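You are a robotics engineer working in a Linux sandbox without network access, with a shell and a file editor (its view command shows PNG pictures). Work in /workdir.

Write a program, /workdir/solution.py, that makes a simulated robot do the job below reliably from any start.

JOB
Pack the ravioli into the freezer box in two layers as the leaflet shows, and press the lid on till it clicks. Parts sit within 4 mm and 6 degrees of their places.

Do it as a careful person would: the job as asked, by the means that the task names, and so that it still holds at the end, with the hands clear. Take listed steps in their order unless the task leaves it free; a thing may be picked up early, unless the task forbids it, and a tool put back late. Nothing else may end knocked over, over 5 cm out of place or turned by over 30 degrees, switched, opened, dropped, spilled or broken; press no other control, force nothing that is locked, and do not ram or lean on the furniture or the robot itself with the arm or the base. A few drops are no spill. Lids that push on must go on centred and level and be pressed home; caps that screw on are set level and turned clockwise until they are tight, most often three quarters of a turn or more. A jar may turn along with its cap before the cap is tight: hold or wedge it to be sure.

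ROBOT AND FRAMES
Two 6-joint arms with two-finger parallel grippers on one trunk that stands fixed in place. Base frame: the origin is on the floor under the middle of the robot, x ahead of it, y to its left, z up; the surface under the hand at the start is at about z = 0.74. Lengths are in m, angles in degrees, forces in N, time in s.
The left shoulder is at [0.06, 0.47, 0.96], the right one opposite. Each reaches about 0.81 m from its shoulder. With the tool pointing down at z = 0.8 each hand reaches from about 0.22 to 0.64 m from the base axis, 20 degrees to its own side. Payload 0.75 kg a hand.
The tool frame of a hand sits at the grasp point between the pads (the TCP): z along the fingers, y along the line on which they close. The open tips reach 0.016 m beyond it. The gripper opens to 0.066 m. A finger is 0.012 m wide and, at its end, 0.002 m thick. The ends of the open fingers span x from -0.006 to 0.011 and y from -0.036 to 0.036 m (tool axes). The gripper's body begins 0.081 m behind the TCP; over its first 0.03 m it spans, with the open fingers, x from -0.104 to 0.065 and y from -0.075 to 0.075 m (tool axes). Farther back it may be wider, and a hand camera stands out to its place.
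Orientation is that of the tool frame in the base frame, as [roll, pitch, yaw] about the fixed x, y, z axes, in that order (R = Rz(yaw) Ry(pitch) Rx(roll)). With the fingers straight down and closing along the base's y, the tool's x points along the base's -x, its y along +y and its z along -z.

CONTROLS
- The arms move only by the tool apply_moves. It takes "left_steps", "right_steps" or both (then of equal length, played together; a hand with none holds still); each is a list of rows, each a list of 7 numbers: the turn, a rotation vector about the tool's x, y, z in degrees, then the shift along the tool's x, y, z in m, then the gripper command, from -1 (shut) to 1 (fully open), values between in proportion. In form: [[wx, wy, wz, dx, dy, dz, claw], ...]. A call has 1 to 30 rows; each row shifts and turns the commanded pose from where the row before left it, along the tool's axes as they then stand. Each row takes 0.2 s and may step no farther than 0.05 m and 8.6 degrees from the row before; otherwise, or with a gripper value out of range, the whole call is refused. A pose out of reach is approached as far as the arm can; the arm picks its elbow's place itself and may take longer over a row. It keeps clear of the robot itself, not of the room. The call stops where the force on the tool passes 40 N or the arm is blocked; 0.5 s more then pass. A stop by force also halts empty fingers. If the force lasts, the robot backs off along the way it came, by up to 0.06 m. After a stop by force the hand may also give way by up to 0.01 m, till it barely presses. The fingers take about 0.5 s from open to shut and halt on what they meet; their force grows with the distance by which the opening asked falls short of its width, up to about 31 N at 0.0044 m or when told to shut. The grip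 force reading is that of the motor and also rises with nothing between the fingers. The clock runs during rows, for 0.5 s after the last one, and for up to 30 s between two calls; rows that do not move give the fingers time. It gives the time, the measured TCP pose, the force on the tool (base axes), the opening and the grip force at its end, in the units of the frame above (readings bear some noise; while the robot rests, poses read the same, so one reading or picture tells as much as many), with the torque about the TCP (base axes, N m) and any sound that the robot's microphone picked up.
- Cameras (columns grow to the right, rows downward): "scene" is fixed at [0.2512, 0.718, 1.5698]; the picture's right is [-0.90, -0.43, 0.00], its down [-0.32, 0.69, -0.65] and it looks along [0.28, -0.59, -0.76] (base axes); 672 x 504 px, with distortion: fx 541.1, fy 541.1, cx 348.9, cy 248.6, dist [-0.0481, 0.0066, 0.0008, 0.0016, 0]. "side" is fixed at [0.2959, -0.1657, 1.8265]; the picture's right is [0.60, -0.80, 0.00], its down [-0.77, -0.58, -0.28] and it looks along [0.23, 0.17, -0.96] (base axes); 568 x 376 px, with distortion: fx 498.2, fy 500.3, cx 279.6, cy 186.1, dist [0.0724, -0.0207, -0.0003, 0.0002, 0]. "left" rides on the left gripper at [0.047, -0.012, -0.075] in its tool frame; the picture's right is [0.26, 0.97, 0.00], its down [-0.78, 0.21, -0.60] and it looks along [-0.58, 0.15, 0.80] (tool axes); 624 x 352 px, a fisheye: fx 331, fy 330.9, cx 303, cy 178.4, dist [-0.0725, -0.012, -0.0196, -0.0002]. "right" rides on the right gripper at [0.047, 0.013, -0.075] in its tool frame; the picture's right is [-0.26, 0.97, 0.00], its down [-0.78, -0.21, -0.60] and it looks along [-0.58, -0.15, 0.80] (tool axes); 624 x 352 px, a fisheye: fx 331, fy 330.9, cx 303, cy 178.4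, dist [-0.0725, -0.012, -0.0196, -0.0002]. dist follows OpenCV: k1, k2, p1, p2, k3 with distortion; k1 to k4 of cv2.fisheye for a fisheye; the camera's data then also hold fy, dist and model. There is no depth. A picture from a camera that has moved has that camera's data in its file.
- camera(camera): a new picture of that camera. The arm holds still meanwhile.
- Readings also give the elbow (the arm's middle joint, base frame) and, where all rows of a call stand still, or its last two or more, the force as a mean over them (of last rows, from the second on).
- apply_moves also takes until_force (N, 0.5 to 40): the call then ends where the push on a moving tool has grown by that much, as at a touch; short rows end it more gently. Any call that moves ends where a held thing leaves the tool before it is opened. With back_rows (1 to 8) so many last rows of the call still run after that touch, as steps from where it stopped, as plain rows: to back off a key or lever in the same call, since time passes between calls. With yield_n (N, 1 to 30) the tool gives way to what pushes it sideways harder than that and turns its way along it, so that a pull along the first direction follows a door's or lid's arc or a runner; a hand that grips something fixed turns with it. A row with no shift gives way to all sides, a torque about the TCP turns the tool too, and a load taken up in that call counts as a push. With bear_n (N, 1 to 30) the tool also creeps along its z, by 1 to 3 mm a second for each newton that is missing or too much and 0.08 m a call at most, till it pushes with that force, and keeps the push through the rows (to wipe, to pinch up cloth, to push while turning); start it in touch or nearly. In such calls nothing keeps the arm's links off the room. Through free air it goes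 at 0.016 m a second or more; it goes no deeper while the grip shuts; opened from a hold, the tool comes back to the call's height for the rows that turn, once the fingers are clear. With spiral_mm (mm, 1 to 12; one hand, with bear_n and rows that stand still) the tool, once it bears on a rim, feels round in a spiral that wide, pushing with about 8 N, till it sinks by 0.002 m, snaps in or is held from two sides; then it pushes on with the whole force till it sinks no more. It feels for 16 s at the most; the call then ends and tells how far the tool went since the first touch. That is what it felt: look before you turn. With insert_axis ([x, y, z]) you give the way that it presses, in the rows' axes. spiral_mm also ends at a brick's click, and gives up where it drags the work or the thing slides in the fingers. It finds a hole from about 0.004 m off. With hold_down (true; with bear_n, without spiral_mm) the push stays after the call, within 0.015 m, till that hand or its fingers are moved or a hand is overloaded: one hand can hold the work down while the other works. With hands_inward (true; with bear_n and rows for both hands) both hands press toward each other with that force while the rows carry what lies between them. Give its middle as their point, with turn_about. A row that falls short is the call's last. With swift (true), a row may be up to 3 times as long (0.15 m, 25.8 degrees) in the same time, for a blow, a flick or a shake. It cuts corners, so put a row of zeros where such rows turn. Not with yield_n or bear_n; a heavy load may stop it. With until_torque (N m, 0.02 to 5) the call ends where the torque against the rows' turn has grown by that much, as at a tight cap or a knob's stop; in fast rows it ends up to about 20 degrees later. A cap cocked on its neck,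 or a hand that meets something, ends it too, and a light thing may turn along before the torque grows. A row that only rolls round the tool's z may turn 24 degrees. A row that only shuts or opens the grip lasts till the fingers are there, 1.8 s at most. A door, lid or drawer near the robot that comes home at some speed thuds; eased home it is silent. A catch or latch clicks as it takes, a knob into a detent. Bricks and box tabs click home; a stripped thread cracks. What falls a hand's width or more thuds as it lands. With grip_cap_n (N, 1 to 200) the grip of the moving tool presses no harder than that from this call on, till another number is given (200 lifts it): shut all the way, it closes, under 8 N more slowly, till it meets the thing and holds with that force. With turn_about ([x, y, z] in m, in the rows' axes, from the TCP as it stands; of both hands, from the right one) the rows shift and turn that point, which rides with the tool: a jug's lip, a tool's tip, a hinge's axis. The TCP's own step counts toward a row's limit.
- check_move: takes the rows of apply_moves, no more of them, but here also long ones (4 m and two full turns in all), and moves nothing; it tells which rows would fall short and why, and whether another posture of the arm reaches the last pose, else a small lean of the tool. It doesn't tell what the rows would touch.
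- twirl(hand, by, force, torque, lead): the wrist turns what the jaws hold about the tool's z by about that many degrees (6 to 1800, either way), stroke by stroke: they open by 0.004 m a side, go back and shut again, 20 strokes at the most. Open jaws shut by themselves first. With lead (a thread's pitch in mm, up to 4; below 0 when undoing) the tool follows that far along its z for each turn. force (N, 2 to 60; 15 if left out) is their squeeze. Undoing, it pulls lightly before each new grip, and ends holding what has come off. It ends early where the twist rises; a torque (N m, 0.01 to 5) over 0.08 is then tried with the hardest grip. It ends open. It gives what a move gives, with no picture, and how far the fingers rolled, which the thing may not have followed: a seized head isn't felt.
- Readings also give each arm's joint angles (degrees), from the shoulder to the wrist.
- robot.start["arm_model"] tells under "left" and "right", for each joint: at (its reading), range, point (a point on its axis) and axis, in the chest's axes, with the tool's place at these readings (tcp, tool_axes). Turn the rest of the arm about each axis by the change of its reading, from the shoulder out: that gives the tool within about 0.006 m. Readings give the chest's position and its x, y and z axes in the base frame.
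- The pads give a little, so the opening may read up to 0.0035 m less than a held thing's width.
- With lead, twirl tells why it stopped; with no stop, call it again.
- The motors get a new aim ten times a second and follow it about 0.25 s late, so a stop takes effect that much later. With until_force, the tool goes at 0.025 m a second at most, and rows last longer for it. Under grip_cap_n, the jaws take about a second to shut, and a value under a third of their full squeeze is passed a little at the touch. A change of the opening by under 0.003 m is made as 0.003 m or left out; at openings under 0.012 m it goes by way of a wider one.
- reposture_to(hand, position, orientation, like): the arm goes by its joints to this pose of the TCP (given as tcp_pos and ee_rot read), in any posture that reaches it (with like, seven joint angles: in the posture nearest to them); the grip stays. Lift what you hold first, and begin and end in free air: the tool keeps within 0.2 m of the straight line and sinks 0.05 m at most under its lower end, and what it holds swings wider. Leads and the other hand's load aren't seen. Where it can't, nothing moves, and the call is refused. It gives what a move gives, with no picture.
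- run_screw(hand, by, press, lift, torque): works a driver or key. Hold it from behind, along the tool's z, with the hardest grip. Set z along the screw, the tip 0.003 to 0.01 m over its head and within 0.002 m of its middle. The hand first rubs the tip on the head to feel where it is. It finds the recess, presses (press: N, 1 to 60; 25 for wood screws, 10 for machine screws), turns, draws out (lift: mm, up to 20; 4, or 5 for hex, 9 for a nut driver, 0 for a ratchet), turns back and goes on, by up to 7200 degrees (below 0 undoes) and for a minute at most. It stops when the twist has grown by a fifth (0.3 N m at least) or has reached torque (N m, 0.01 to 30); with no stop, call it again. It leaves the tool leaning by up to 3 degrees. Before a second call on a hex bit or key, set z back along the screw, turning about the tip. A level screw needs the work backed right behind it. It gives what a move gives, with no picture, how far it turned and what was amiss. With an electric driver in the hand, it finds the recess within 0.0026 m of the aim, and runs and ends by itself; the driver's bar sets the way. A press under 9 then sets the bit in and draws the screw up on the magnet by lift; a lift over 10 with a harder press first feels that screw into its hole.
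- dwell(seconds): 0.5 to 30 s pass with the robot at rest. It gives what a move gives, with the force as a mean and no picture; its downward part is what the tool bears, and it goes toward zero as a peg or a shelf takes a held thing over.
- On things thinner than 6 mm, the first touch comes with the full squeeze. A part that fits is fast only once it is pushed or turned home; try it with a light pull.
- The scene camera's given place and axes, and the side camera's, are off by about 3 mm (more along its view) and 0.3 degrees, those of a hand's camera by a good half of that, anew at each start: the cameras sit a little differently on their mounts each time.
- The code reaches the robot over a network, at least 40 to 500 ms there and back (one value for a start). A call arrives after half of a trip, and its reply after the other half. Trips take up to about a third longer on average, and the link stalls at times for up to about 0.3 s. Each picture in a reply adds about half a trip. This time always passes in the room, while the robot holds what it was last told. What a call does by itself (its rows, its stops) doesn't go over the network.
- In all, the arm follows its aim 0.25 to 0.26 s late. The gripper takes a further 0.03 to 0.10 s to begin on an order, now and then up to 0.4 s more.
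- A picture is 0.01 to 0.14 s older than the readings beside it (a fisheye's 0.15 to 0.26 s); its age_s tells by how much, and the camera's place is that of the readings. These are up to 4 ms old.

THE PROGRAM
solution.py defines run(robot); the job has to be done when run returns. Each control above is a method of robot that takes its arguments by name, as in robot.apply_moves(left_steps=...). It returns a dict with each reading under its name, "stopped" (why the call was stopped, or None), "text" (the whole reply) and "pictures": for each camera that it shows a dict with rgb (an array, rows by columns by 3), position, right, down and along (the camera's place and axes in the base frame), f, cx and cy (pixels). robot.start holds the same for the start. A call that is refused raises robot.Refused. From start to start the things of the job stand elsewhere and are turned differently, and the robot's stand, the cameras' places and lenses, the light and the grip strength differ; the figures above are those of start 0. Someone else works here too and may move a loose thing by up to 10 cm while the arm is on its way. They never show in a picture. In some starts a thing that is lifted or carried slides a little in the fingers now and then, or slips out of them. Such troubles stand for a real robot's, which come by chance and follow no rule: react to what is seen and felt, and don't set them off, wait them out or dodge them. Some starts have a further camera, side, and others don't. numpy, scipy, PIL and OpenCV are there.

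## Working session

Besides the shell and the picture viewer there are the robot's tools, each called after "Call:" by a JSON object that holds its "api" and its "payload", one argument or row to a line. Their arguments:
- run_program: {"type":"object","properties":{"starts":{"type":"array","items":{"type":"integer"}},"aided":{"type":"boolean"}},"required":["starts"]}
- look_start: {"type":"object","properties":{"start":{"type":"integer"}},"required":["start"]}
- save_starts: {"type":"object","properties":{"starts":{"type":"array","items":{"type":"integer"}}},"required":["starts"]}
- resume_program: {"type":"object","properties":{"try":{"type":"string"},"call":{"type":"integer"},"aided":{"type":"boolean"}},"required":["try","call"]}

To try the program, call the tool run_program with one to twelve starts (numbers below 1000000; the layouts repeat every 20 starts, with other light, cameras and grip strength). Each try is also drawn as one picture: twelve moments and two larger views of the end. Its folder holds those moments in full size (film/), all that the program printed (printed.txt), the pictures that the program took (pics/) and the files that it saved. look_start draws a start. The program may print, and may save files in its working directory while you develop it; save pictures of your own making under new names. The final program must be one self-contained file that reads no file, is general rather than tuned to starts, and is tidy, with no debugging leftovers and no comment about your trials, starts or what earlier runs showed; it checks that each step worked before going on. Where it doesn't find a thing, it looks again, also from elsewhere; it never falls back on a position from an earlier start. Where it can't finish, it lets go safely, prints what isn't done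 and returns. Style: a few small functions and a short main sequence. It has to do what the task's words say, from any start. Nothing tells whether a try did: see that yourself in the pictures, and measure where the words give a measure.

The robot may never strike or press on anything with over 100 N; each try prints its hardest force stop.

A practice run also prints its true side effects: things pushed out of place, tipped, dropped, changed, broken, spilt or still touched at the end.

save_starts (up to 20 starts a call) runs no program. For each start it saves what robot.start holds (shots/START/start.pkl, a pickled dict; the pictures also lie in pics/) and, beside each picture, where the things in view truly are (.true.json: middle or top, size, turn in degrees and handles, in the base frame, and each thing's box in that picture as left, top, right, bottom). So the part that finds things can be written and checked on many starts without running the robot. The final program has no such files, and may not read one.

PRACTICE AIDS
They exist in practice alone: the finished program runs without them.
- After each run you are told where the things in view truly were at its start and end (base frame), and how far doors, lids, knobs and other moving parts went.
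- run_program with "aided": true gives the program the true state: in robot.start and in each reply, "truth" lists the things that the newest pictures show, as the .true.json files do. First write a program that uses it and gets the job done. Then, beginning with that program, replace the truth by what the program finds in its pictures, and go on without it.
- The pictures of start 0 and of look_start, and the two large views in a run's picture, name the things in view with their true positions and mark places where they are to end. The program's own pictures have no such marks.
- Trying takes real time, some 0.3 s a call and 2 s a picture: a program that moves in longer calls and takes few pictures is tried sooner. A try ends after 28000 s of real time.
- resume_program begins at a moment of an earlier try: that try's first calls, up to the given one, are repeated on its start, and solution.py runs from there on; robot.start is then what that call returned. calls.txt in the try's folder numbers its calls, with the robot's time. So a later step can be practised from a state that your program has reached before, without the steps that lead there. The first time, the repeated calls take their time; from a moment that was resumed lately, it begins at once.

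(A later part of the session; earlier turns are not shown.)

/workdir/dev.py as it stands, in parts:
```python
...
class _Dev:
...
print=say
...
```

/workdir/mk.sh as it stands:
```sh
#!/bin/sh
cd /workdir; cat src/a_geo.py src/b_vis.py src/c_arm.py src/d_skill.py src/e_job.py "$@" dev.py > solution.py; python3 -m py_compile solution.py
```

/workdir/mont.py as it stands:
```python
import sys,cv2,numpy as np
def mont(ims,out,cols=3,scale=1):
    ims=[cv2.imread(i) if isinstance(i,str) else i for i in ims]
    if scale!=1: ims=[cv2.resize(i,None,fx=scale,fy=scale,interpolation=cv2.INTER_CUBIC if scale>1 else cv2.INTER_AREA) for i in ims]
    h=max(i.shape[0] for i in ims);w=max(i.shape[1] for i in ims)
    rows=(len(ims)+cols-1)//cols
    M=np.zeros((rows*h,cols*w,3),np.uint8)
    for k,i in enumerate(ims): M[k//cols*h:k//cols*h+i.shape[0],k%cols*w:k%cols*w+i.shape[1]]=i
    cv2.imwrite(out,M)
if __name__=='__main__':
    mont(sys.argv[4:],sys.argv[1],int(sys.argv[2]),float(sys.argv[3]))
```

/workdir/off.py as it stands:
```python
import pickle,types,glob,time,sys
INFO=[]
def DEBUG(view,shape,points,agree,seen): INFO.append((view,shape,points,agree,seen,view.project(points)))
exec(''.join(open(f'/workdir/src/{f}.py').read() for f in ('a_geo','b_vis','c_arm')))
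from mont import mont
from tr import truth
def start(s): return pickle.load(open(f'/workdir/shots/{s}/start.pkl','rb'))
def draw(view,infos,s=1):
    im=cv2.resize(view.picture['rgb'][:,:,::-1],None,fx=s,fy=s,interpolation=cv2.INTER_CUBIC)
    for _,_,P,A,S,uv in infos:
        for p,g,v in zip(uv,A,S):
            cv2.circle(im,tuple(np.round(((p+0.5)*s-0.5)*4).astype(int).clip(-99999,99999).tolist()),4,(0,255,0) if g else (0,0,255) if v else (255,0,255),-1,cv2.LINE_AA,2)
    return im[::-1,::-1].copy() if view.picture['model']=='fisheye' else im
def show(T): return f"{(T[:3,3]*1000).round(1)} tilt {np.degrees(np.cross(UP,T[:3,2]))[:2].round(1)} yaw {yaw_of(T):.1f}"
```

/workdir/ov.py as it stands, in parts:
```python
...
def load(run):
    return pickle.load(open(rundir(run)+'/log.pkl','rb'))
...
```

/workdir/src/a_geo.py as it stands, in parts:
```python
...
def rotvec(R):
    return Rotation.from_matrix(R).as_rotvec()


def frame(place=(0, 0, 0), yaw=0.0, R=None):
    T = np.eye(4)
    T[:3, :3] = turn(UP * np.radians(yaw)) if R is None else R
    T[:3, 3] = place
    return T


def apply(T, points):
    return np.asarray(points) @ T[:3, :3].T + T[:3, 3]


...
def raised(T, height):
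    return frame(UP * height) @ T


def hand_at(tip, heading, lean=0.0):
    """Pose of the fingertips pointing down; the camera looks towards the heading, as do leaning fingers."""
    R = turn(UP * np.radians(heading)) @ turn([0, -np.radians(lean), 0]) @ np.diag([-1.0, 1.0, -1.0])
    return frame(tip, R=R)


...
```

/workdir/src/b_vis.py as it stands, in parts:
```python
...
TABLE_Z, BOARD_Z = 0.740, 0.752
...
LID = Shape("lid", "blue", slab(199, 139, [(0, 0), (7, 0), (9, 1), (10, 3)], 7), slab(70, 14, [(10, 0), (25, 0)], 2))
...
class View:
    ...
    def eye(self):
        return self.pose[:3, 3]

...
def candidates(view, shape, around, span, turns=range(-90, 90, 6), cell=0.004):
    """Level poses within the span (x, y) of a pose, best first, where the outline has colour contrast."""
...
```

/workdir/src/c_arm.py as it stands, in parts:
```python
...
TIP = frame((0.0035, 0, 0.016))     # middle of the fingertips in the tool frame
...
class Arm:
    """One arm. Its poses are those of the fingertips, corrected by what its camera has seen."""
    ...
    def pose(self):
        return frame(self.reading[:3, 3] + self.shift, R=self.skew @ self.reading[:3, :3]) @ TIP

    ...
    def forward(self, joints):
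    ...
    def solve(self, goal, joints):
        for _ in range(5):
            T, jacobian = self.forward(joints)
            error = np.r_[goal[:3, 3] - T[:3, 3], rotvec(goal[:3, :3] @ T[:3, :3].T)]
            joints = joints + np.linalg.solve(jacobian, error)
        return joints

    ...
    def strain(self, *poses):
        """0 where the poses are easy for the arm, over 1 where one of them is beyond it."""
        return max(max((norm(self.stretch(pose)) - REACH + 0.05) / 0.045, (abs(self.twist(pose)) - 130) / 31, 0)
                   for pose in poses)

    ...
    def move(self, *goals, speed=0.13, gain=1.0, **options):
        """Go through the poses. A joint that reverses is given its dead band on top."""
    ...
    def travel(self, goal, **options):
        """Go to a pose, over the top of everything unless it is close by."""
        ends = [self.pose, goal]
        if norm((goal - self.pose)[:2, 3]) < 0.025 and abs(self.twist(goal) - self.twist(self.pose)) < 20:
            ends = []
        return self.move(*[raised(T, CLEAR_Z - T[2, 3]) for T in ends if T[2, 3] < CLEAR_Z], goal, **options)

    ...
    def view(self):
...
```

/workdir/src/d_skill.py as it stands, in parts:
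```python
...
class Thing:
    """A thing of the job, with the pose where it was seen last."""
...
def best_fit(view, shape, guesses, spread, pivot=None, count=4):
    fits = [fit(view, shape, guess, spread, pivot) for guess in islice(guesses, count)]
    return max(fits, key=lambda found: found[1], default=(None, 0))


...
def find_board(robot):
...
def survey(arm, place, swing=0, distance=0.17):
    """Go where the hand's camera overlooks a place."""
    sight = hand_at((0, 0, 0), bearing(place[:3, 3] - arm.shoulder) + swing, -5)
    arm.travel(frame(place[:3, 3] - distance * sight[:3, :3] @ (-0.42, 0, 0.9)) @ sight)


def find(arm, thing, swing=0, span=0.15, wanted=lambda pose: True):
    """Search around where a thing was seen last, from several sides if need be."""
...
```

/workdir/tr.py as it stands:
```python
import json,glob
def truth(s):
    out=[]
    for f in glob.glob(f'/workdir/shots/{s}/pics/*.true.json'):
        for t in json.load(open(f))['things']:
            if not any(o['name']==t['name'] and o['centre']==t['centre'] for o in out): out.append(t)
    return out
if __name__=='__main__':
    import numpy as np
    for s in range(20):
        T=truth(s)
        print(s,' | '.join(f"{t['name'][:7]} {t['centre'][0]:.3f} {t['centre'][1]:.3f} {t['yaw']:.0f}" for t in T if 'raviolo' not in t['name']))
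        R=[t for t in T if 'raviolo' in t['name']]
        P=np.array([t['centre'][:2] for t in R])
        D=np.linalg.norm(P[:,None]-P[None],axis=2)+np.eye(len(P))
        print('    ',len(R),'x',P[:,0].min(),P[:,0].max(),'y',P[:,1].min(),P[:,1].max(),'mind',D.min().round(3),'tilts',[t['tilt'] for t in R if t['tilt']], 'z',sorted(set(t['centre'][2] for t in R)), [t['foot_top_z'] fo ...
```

View /workdir/v/a.png

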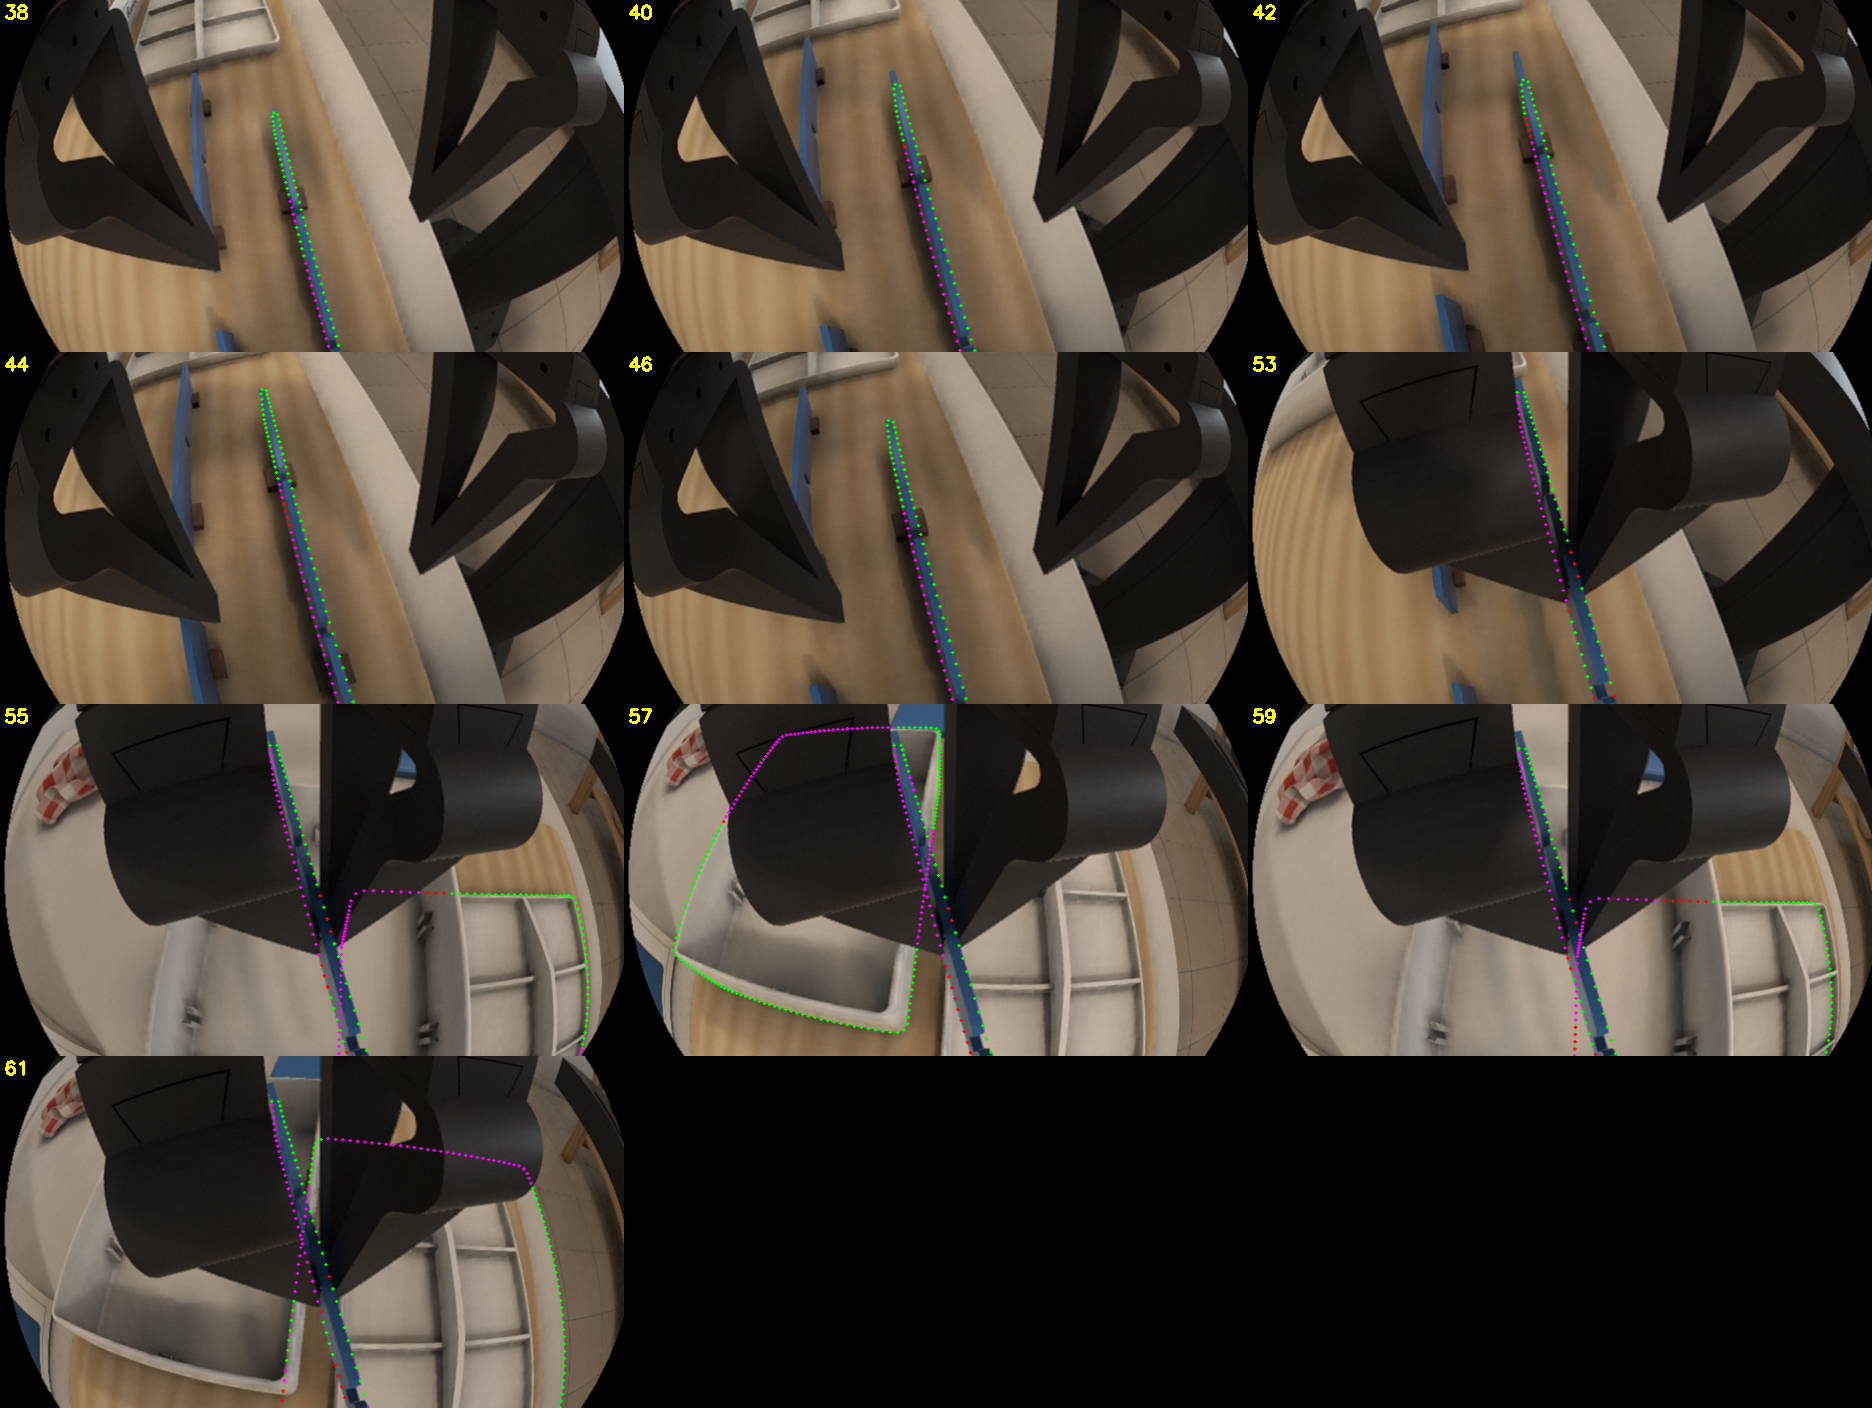

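```bash
cd /workdir && cat > e.py <<'E'
def run(robot):
    board=find_board(robot)
    L,R=Arm(robot,'left',board),Arm(robot,'right',board)
    survey(L,board@frame((0.03,0.31,0)),0,0.23)
    lid=Thing(LID,board@frame((0.06,-0.26,0),90))
    find(R,lid)
    rng=np.random.default_rng(1); rec=[]
    while len(rec)<60:
        hd=rng.uniform(-180,180); ln=rng.uniform(-20,25)
        sight=hand_at((0,0,0),hd,ln); d=rng.uniform(0.1,0.17)
        aim=lid.pose[:3,3]+[rng.uniform(-0.05,0.02),rng.uniform(-0.03,0.08),0]
        g=frame(aim-d*sight[:3,:3]@(-0.42,0,0.9))@sight
        if R.strain(g)>0.9 or g[2,3]<0.84: continue
        R.travel(g)
        if rng.random()<0.5: R.move(raised(g,-0.015),speed=0.04)
        v=R.view(); T,sc=best_fit(v,LID,[lid.pose,*islice(candidates(v,LID,lid.pose,(0.1,0.1),range(-12,13,4)),1)],(0.01,0.01,0.01,4,4,4),R.pose[:3,3])
        rec.append(dict(call=_Dev.n,joints=R.joints,slack=R.slack,reading=R.reading,cam=inv(R.pose@inv(TIP))@v.pose,lid_in_cam=inv(v.pose)@T,sc=sc,hd=hd,ln=ln))
    _pk.dump((rec,robot.start['arm_model'],robot.start['chest position']),open('rec.pkl','wb'))
E
./mk.sh e.py
```

```text
(no output)
```

Call:
{"api": "run_program", "payload": {
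  "starts": [25,47,29],
  "aided": true
}}

```text
start 25: the program ran to its end; ended at 449 s after 184 calls; force stops 0; side effects: none; picture: runs/010_start25/film.png
truly, at the start (base frame, m): freezer box middle [0.459, -0.087, 0.779], turned 78.0 degrees; long divider middle [0.3, -0.05, 0.763], turned -90.0 degrees; short divider middle [0.345, 0.028, 0.763], turned -90.0 degrees; short divider middle [0.345, -0.128, 0.763], turned -90.0 degrees; box shelf middle [0.347, -0.31, 0.765], turned -88.0 degrees; orange raviolo middle [0.283, 0.308, 0.761], turned 160.0 degrees; orange raviolo middle [0.392, 0.311, 0.761], turned 13.0 degrees; orange raviolo middle [0.56, 0.423, 0.749], turned 121.0 degrees; orange raviolo middle [0.557, 0.093, 0.761], turned 72.0 degrees; orange raviolo middle [0.474, 0.274, 0.761], turned -66.0 degrees; orange raviolo middle [0.632, 0.221, 0.749], turned 7.0 degrees; green raviolo middle [0.315, 0.22, 0.761], turned -135.0 degrees; pink raviolo middle [0.396, 0.119, 0.761], turned -26.0 degrees; green raviolo middle [0.55, 0.198, 0.761], turned -51.0 degrees; green raviolo middle [0.285, 0.104, 0.761], turned -23.0 degrees; pink raviolo middle [0.462, 0.385, 0.761], turned 143.0 degrees
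truly, at the end (base frame, m): freezer box middle [0.459, -0.087, 0.779], turned 78.0 degrees; long divider middle [0.3, -0.05, 0.763], turned -90.0 degrees; short divider middle [0.345, 0.028, 0.763], turned -90.0 degrees; short divider middle [0.345, -0.128, 0.763], turned -90.0 degrees; box shelf middle [0.347, -0.31, 0.765], turned -88.0 degrees; orange raviolo middle [0.283, 0.308, 0.761], turned 160.0 degrees; orange raviolo middle [0.392, 0.311, 0.761], turned 13.0 degrees; orange raviolo middle [0.56, 0.423, 0.749], turned 121.0 degrees; orange raviolo middle [0.557, 0.093, 0.761], turned 72.0 degrees; orange raviolo middle [0.474, 0.274, 0.761], turned -66.0 degrees; orange raviolo middle [0.632, 0.221, 0.749], turned 7.0 degrees; green raviolo middle [0.315, 0.22, 0.761], turned -135.0 degrees; pink raviolo middle [0.396, 0.119, 0.761], turned -26.0 degrees; green raviolo middle [0.55, 0.198, 0.761], turned -51.0 degrees; green raviolo middle [0.285, 0.104, 0.761], turned -23.0 degrees; pink raviolo middle [0.462, 0.385, 0.761], turned 143.0 degrees
[184] END clock 448.3

start 47: the program ran to its end; ended at 437 s after 186 calls; force stops 0; side effects: none; picture: runs/010_start47/film.png
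truly, at the start (base frame, m): freezer box middle [0.47, -0.093, 0.779], turned -90.0 degrees; long divider middle [0.295, -0.095, 0.763], turned -90.0 degrees; short divider middle [0.34, -0.016, 0.763], turned -90.0 degrees; short divider middle [0.341, -0.172, 0.763], turned -90.0 degrees; box shelf middle [0.344, -0.354, 0.765], turned -88.0 degrees; orange raviolo middle [0.412, 0.226, 0.761], turned 102.0 degrees; orange raviolo middle [0.39, 0.151, 0.761], turned -50.0 degrees; orange raviolo middle [0.621, 0.297, 0.749], turned -77.0 degrees; orange raviolo middle [0.56, 0.068, 0.761], turned 75.0 degrees; orange raviolo middle [0.317, 0.311, 0.761], turned 6.0 degrees; orange raviolo middle [0.642, 0.188, 0.749], turned -74.0 degrees; green raviolo middle [0.466, 0.151, 0.761], turned -9.0 degrees; pink raviolo middle [0.39, 0.074, 0.761], turned -26.0 degrees; green raviolo middle [0.543, 0.155, 0.761], turned -50.0 degrees; green raviolo middle [0.467, 0.078, 0.761], turned -17.0 degrees; pink raviolo middle [0.34, 0.23, 0.761], turned -117.0 degrees
truly, at the end (base frame, m): freezer box middle [0.47, -0.093, 0.779], turned -90.0 degrees; long divider middle [0.295, -0.095, 0.763], turned -90.0 degrees; short divider middle [0.34, -0.016, 0.763], turned -90.0 degrees; short divider middle [0.341, -0.172, 0.763], turned -90.0 degrees; box shelf middle [0.344, -0.354, 0.765], turned -88.0 degrees; orange raviolo middle [0.412, 0.226, 0.761], turned 102.0 degrees; orange raviolo middle [0.39, 0.151, 0.761], turned -50.0 degrees; orange raviolo middle [0.621, 0.297, 0.749], turned -77.0 degrees; orange raviolo middle [0.56, 0.068, 0.761], turned 75.0 degrees; orange raviolo middle [0.317, 0.311, 0.761], turned 6.0 degrees; orange raviolo middle [0.642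, 0.188, 0.749], turned -74.0 degrees; green raviolo middle [0.466, 0.151, 0.761], turned -9.0 degrees; pink raviolo middle [0.39, 0.074, 0.761], turned -26.0 degrees; green raviolo middle [0.543, 0.155, 0.761], turned -50.0 degrees; green raviolo middle [0.467, 0.078, 0.761], turned -17.0 degrees; pink raviolo middle [0.34, 0.23, 0.761], turned -117.0 degrees
[186] END clock 437.3

start 29: the program ran to its end; ended at 398 s after 173 calls; force stops 0; side effects: none; picture: runs/010_start29/film.png
truly, at the start (base frame, m): freezer box middle [0.525, 0.0, 0.779], turned -90.0 degrees; long divider middle [0.35, 0.0, 0.763], turned -90.0 degrees; short divider middle [0.395, 0.078, 0.763], turned -90.0 degrees; short divider middle [0.395, -0.078, 0.763], turned -90.0 degrees; box shelf middle [0.397, -0.26, 0.765], turned -88.0 degrees; orange raviolo middle [0.451, 0.395, 0.761], turned 85.0 degrees; orange raviolo middle [0.306, 0.146, 0.757], turned -97.0 degrees; orange raviolo middle [0.585, 0.473, 0.749], turned -13.0 degrees; orange raviolo middle [0.599, 0.145, 0.761], turned 9.0 degrees; orange raviolo middle [0.435, 0.26, 0.761], turned 143.0 degrees; orange raviolo middle [0.681, 0.263, 0.749], turned 152.0 degrees; green raviolo middle [0.356, 0.219, 0.761], turned 149.0 degrees; pink raviolo middle [0.446, 0.169, 0.761], turned -26.0 degrees; green raviolo middle [0.6, 0.248, 0.761], turned -51.0 degrees; green raviolo middle [0.523, 0.171, 0.761], turned -17.0 degrees; pink raviolo middle [0.341, 0.357, 0.761], turned -117.0 degrees
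truly, at the end (base frame, m): freezer box middle [0.525, 0.0, 0.779], turned -90.0 degrees; long divider middle [0.35, 0.0, 0.763], turned -90.0 degrees; short divider middle [0.395, 0.078, 0.763], turned -90.0 degrees; short divider middle [0.395, -0.078, 0.763], turned -90.0 degrees; box shelf middle [0.397, -0.26, 0.765], turned -88.0 degrees; orange raviolo middle [0.451, 0.395, 0.761], turned 85.0 degrees; orange raviolo middle [0.306, 0.146, 0.757], turned -97.0 degrees; orange raviolo middle [0.585, 0.473, 0.749], turned -13.0 degrees; orange raviolo middle [0.599, 0.145, 0.761], turned 9.0 degrees; orange raviolo middle [0.435, 0.26, 0.761], turned 143.0 degrees; orange raviolo middle [0.681, 0.263, 0.749], turned 152.0 degrees; green raviolo middle [0.356, 0.219, 0.761], turned 149.0 degrees; pink raviolo middle [0.446, 0.169, 0.761], turned -26.0 degrees; green raviolo middle [0.6, 0.248, 0.761], turned -51.0 degrees; green raviolo middle [0.523, 0.171, 0.761], turned -17.0 degrees; pink raviolo middle [0.341, 0.357, 0.761], turned -117.0 degrees
[173] END clock 397.8
```

```bash
cd /workdir && cat > t18.py <<'E'
from off import *
np.set_printoptions(linewidth=200,suppress=True,precision=2)
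class Rb: pass
def getarm(run):
    rec,model,chest=pickle.load(open(f'runs/{run}/rec.pkl','rb'))
    rb=Rb(); rb.start=start(0); rb.start['arm_model']=model; rb.start['chest position']=chest
    return Arm(rb,'right',np.eye(4)),[r for r in rec if r['sc']>0.6]
def adj(T,p):  # 6x6: local twist of T -> (motion of point p, rot)
    R=T[:3,:3]; A=np.zeros((6,6)); A[:3,:3]=R; A[3:,3:]=R; A[:3,3:]=np.cross(R.T,p-T[:3,3]).T; return A
if __name__=='__main__':
  for run in('010_start25','010_start47','010_start29'):
    arm,rec=getarm(run)
    lids=[r['reading']@r['cam']@r['lid_in_cam'] for r in rec]
    lid0=frame((*np.mean([l[:2,3] for l in lids],0),BOARD_Z),90)
    Y=[];F={}
    for r in rec:
        true=lid0@inv(r['lid_in_cam'])@inv(r['cam']); rd=r['reading']; p=(rd@TIP)[:3,3]
        Y.append(np.r_[((true-rd)@TIP)[:3,3]*1000,np.degrees(rotvec(true[:3,:3]@rd[:3,:3].T))])
        J=arm.forward(r['joints'])[1].copy(); J[:3]+=np.cross(J[3:].T,p-rd[:3,3]).T
        S=np.diag([1000]*3+[57.3]*3); d=1/57.3; U=np.diag([1e-3]*3+[d]*3)
        com=(rd@frame((0,0,-0.12)))[:3,3]; Jc=J[:3]+np.cross(J[3:].T,com-p).T
        for k,v in dict(lid=(S@adj(lid0,p)@U)[:,[0,1,5]],world=np.eye(6),joint=S@J*d,tool=S@adj(rd,p)@U,slack=S@J*d*r['slack'],grav=S@J*d*(-Jc[2])*5,scale=S@J*d*(r['joints']-arm.zero)).items(): F.setdefault(k,[]).append(v)
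    Y=np.array(Y); F={k:np.array(v) for k,v in F.items()}; W=np.array([1,1,1,3,3,3])
    print(run,len(rec),'mean',Y.mean(0),'sd',Y.std(0))
    for names in(('lid','world'),('lid','joint'),('lid','tool'),('lid','world','tool'),('lid','joint','tool'),('lid','joint','tool','slack'),('lid','joint','tool','grav'),('lid','joint','tool','grav','slack'),('lid','joint','tool','grav','slack','scale')):
        A=np.concatenate([F[n] for n in names],2); Aw=(A*W[:,None]).reshape(-1,A.shape[2])
        x=np.linalg.solve(Aw.T@Aw+0.1*np.eye(A.shape[2]),Aw.T@(Y*W).ravel())
        print('  ',names[1:],'res',(Y-A@x).std(0), x[3:] if len(names) in(2,3) and 'joint' in names or len(names)==5 else '')
E
python3 t18.py
```

```text
010_start25 60 mean [-2.28 -4.03  0.83  2.52 -1.39 -1.89] sd [2.15 2.71 1.84 0.43 0.57 0.49]
   ('world',) res [2.16 2.7  1.84 0.43 0.57 0.49] 
   ('joint',) res [1.04 1.42 0.76 0.42 0.31 0.2 ] [-1.32 -0.04 -0.23  2.04 -2.09  0.24]
   ('tool',) res [2.15 2.13 1.88 0.4  0.69 0.5 ] 
   ('world', 'tool') res [1.47 1.63 1.85 0.45 0.37 0.49] 
   ('joint', 'tool') res [0.68 1.   0.72 0.27 0.24 0.21] [-1.32  0.23 -0.09  2.08 -2.44  0.26  1.07  0.21 -3.09  0.16 -0.35  0.11]
   ('joint', 'tool', 'slack') res [0.67 0.99 0.71 0.27 0.23 0.21] 
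   ('joint', 'tool', 'grav') res [0.69 0.98 0.72 0.27 0.24 0.21] 
   ('joint', 'tool', 'grav', 'slack') res [0.68 0.97 0.72 0.27 0.23 0.21] [-1.32  0.26  0.3   2.08 -2.44  0.26  1.02  0.21 -3.23  0.16 -0.36  0.1   0.    0.01 -0.32 -0.24 -0.1   0.04 -0.   -0.01 -0.03  0.01 -0.01  0.03]
   ('joint', 'tool', 'grav', 'slack', 'scale') res [0.67 0.95 0.72 0.27 0.23 0.21] 
010_start47 60 mean [-0.02  0.24  1.94 -0.54  0.46  2.79] sd [1.45 1.34 1.09 0.64 0.61 0.33]
   ('world',) res [1.2  1.3  1.09 0.64 0.61 0.33] 
   ('joint',) res [1.16 1.28 1.02 0.45 0.52 0.27] [ 0.28 -0.45  0.38 -0.44  0.69 -3.07]
   ('tool',) res [1.2  1.28 1.09 0.36 0.4  0.31] 
   ('world', 'tool') res [1.18 1.24 1.09 0.36 0.37 0.32] 
   ('joint', 'tool') res [0.98 1.07 1.03 0.31 0.36 0.28] [ 0.2  -0.35  0.52 -0.37  0.5  -1.4   0.42  1.12 -1.56 -0.12 -0.47 -1.12]
   ('joint', 'tool', 'slack') res [0.92 1.06 0.89 0.31 0.37 0.26] 
   ('joint', 'tool', 'grav') res [0.91 1.06 1.01 0.32 0.37 0.29] 
   ('joint', 'tool', 'grav', 'slack') res [0.92 1.05 0.89 0.32 0.38 0.26] [ 0.2  -0.47  0.74 -0.38  0.54 -1.42  0.45  1.11 -1.11 -0.12 -0.46 -1.13  0.    0.07 -0.18  0.06  0.6  -0.04 -0.01 -0.07 -0.11 -0.04 -0.08 -0.07]
   ('joint', 'tool', 'grav', 'slack', 'scale') res [0.87 1.   0.97 0.3  0.37 0.24] 
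010_start29 60 mean [ 0.01 -1.7   0.92  0.38  0.13  1.66] sd [1.16 1.53 0.77 0.42 0.4  0.23]
   ('world',) res [1.15 1.53 0.77 0.42 0.4  0.23] 
   ('joint',) res [1.1  1.5  0.65 0.32 0.24 0.17] [-0.37 -0.04 -0.11  0.49  0.09 -2.03]
   ('tool',) res [0.77 1.08 0.73 0.28 0.25 0.23] 
   ('world', 'tool') res [0.72 1.06 0.73 0.25 0.22 0.21] 
   ('joint', 'tool') res [0.72 0.99 0.6  0.25 0.23 0.17] [-0.35  0.17 -0.18  0.51  0.06 -1.19  1.6   0.34 -1.61  0.06 -0.24 -0.62]
   ('joint', 'tool', 'slack') res [0.73 0.98 0.59 0.25 0.23 0.17] 
   ('joint', 'tool', 'grav') res [0.75 0.94 0.57 0.25 0.23 0.16] 
   ('joint', 'tool', 'grav', 'slack') res [0.74 0.94 0.57 0.25 0.23 0.16] [-0.34  0.04  0.72  0.49  0.2  -1.1   1.56  0.4  -1.5   0.05 -0.23 -0.66  0.    0.1  -0.81 -0.36  1.15  0.07 -0.01  0.01 -0.   -0.03  0.01  0.02]
   ('joint', 'tool', 'grav', 'slack', 'scale') res [0.67 0.95 0.57 0.24 0.23 0.15] 
```

```bash
cd /workdir && cat > t19.py <<'E'
from t18 import *
for run in('010_start25','010_start47','010_start29'):
    arm,rec=getarm(run)
    lids=[r['reading']@r['cam']@r['lid_in_cam'] for r in rec]
    lid0=frame((*np.mean([l[:2,3] for l in lids],0),BOARD_Z),90); p=lid0[:3,3]+[0,0,0.008]
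    Y=[];F={}
    for r,l in zip(rec,lids):
        rd=r['reading']
        Y.append(np.r_[(apply(lid0,[0,0,0.008])-apply(l,[0,0,0.008]))*1000,np.degrees(rotvec(lid0[:3,:3]@l[:3,:3].T))])
        J=arm.forward(r['joints'])[1].copy(); J[:3]+=np.cross(J[3:].T,p-rd[:3,3]).T
        S=np.diag([1000]*3+[57.3]*3); d=1/57.3; U=np.diag([1e-3]*3+[d]*3)
        com=(rd@frame((0,0,-0.12)))[:3,3]; Jc=J[:3]+np.cross(J[3:].T,com-p).T
        eye=(rd@r['cam'])[:3,3]
        for k,v in dict(lid=np.eye(6)[:,[0,1,5]],size=np.r_[(p-eye)*10,0,0,0][:,None],joint=S@J*d,tool=S@adj(rd,p)@U,slack=S@J*d*r['slack'],grav=S@J*d*(-Jc[2])*5,scale=S@J*d*(r['joints']-arm.zero)).items(): F.setdefault(k,[]).append(v)
    Y=np.array(Y); F={k:np.array(v) for k,v in F.items()}; W=np.array([1,1,1,1.5,1.5,3])
    print(run,len(rec),'mean',Y.mean(0),'sd',Y.std(0))
    for names in(('lid','joint'),('lid','joint','size'),('lid','joint','tool'),('lid','joint','size','tool'),('lid','joint','size','tool','slack'),('lid','joint','size','tool','grav'),('lid','joint','size','tool','grav','slack','scale')):
        A=np.concatenate([F[n] for n in names],2); Aw=(A*W[:,None]).reshape(-1,A.shape[2])
        x=np.linalg.solve(Aw.T@Aw+0.2*np.eye(A.shape[2]),Aw.T@(Y*W).ravel())
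        print('  ',names[1:],'res',(Y-A@x).std(0), x[3:] if len(names)<5 else x[16:22])
E
python3 t19.py
```

```text
010_start25 60 mean [-0.19 -0.36  0.41  2.52 -1.39 -1.89] sd [3.98 3.26 3.8  0.43 0.57 0.49]
   ('joint',) res [0.6  0.69 0.56 0.42 0.31 0.19] [-1.47 -0.3   0.06  2.3  -2.27  0.34]
   ('joint', 'size') res [0.55 0.59 0.58 0.41 0.3  0.19] [-1.48 -0.15 -0.    2.3  -2.23  0.39 -0.48]
   ('joint', 'tool') res [0.43 0.55 0.53 0.28 0.23 0.19] [-1.5   0.07 -0.04  2.33 -2.3   0.19  1.    0.22 -2.27  0.14 -0.33  0.1 ]
   ('joint', 'size', 'tool') res [0.44 0.51 0.53 0.28 0.23 0.19] [-1.51  0.08 -0.04  2.32 -2.3   0.19 -0.57  0.42  0.16 -1.29  0.14 -0.33  0.11]
   ('joint', 'size', 'tool', 'slack') res [0.44 0.5  0.52 0.28 0.23 0.19] [-0.   -0.   -0.03  0.   -0.02  0.02]
   ('joint', 'size', 'tool', 'grav') res [0.46 0.52 0.53 0.28 0.23 0.19] [0.   0.13 0.11 0.64 0.1  0.03]
   ('joint', 'size', 'tool', 'grav', 'slack', 'scale') res [0.47 0.52 0.51 0.28 0.23 0.19] [ 0.    0.35 -0.46  0.1   0.64  0.03]
010_start47 60 mean [ 0.07  0.07  2.63 -0.54  0.46  2.79] sd [4.11 2.98 1.62 0.64 0.61 0.33]
   ('joint',) res [0.79 0.85 1.07 0.47 0.54 0.27] [ 0.15 -0.52  0.36 -0.36  0.81 -3.62]
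   ('joint', 'size') res [0.77 0.81 1.03 0.48 0.55 0.27] [ 0.16 -0.61  0.38 -0.36  0.78 -3.65  0.34]
   ('joint', 'tool') res [0.47 0.64 0.98 0.32 0.36 0.27] [ 0.14 -0.37  0.42 -0.31  0.68 -1.49  0.26  0.75 -1.07 -0.15 -0.45 -1.42]
   ('joint', 'size', 'tool') res [0.47 0.65 0.98 0.32 0.36 0.27] [ 0.14 -0.37  0.42 -0.31  0.68 -1.49  0.09  0.36  0.77 -1.25 -0.15 -0.45 -1.43]
   ('joint', 'size', 'tool', 'slack') res [0.54 0.61 0.85 0.32 0.37 0.24] [-0.01 -0.06 -0.09 -0.04 -0.09 -0.09]
   ('joint', 'size', 'tool', 'grav') res [0.47 0.62 0.99 0.33 0.38 0.26] [ 0.   -0.1   0.07  0.06  0.59 -0.01]
   ('joint', 'size', 'tool', 'grav', 'slack', 'scale') res [0.49 0.57 0.82 0.33 0.4  0.21] [ 0.    0.78 -0.6   0.07  0.32 -0.01]
010_start29 60 mean [ 0.02 -0.05  1.01  0.38  0.13  1.66] sd [1.62 1.9  1.11 0.42 0.4  0.23]
   ('joint',) res [0.72 0.98 0.56 0.33 0.25 0.16] [-0.48 -0.13 -0.01  0.67  0.02 -2.29]
   ('joint', 'size') res [0.41 0.67 0.5  0.32 0.25 0.15] [-0.49  0.19 -0.22  0.66  0.12 -2.17 -0.98]
   ('joint', 'tool') res [0.41 0.63 0.52 0.26 0.24 0.15] [-0.49  0.14 -0.17  0.7   0.13 -1.19  1.62  0.35 -1.42  0.11 -0.25 -0.99]
   ('joint', 'size', 'tool') res [0.41 0.62 0.48 0.26 0.24 0.14] [-0.49  0.16 -0.19  0.68  0.15 -1.18 -0.63  1.02  0.29 -0.31  0.1  -0.26 -0.98]
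   ('joint', 'size', 'tool', 'slack') res [0.41 0.61 0.47 0.26 0.23 0.14] [-0.01 -0.01 -0.02 -0.03 -0.02  0.02]
   ('joint', 'size', 'tool', 'grav') res [0.4  0.59 0.48 0.27 0.24 0.14] [ 0.    0.12 -0.51  0.12  1.13  0.01]
   ('joint', 'size', 'tool', 'grav', 'slack', 'scale') res [0.38 0.59 0.47 0.26 0.23 0.13] [ 0.    0.25 -0.27 -0.72  0.84  0.02]
```

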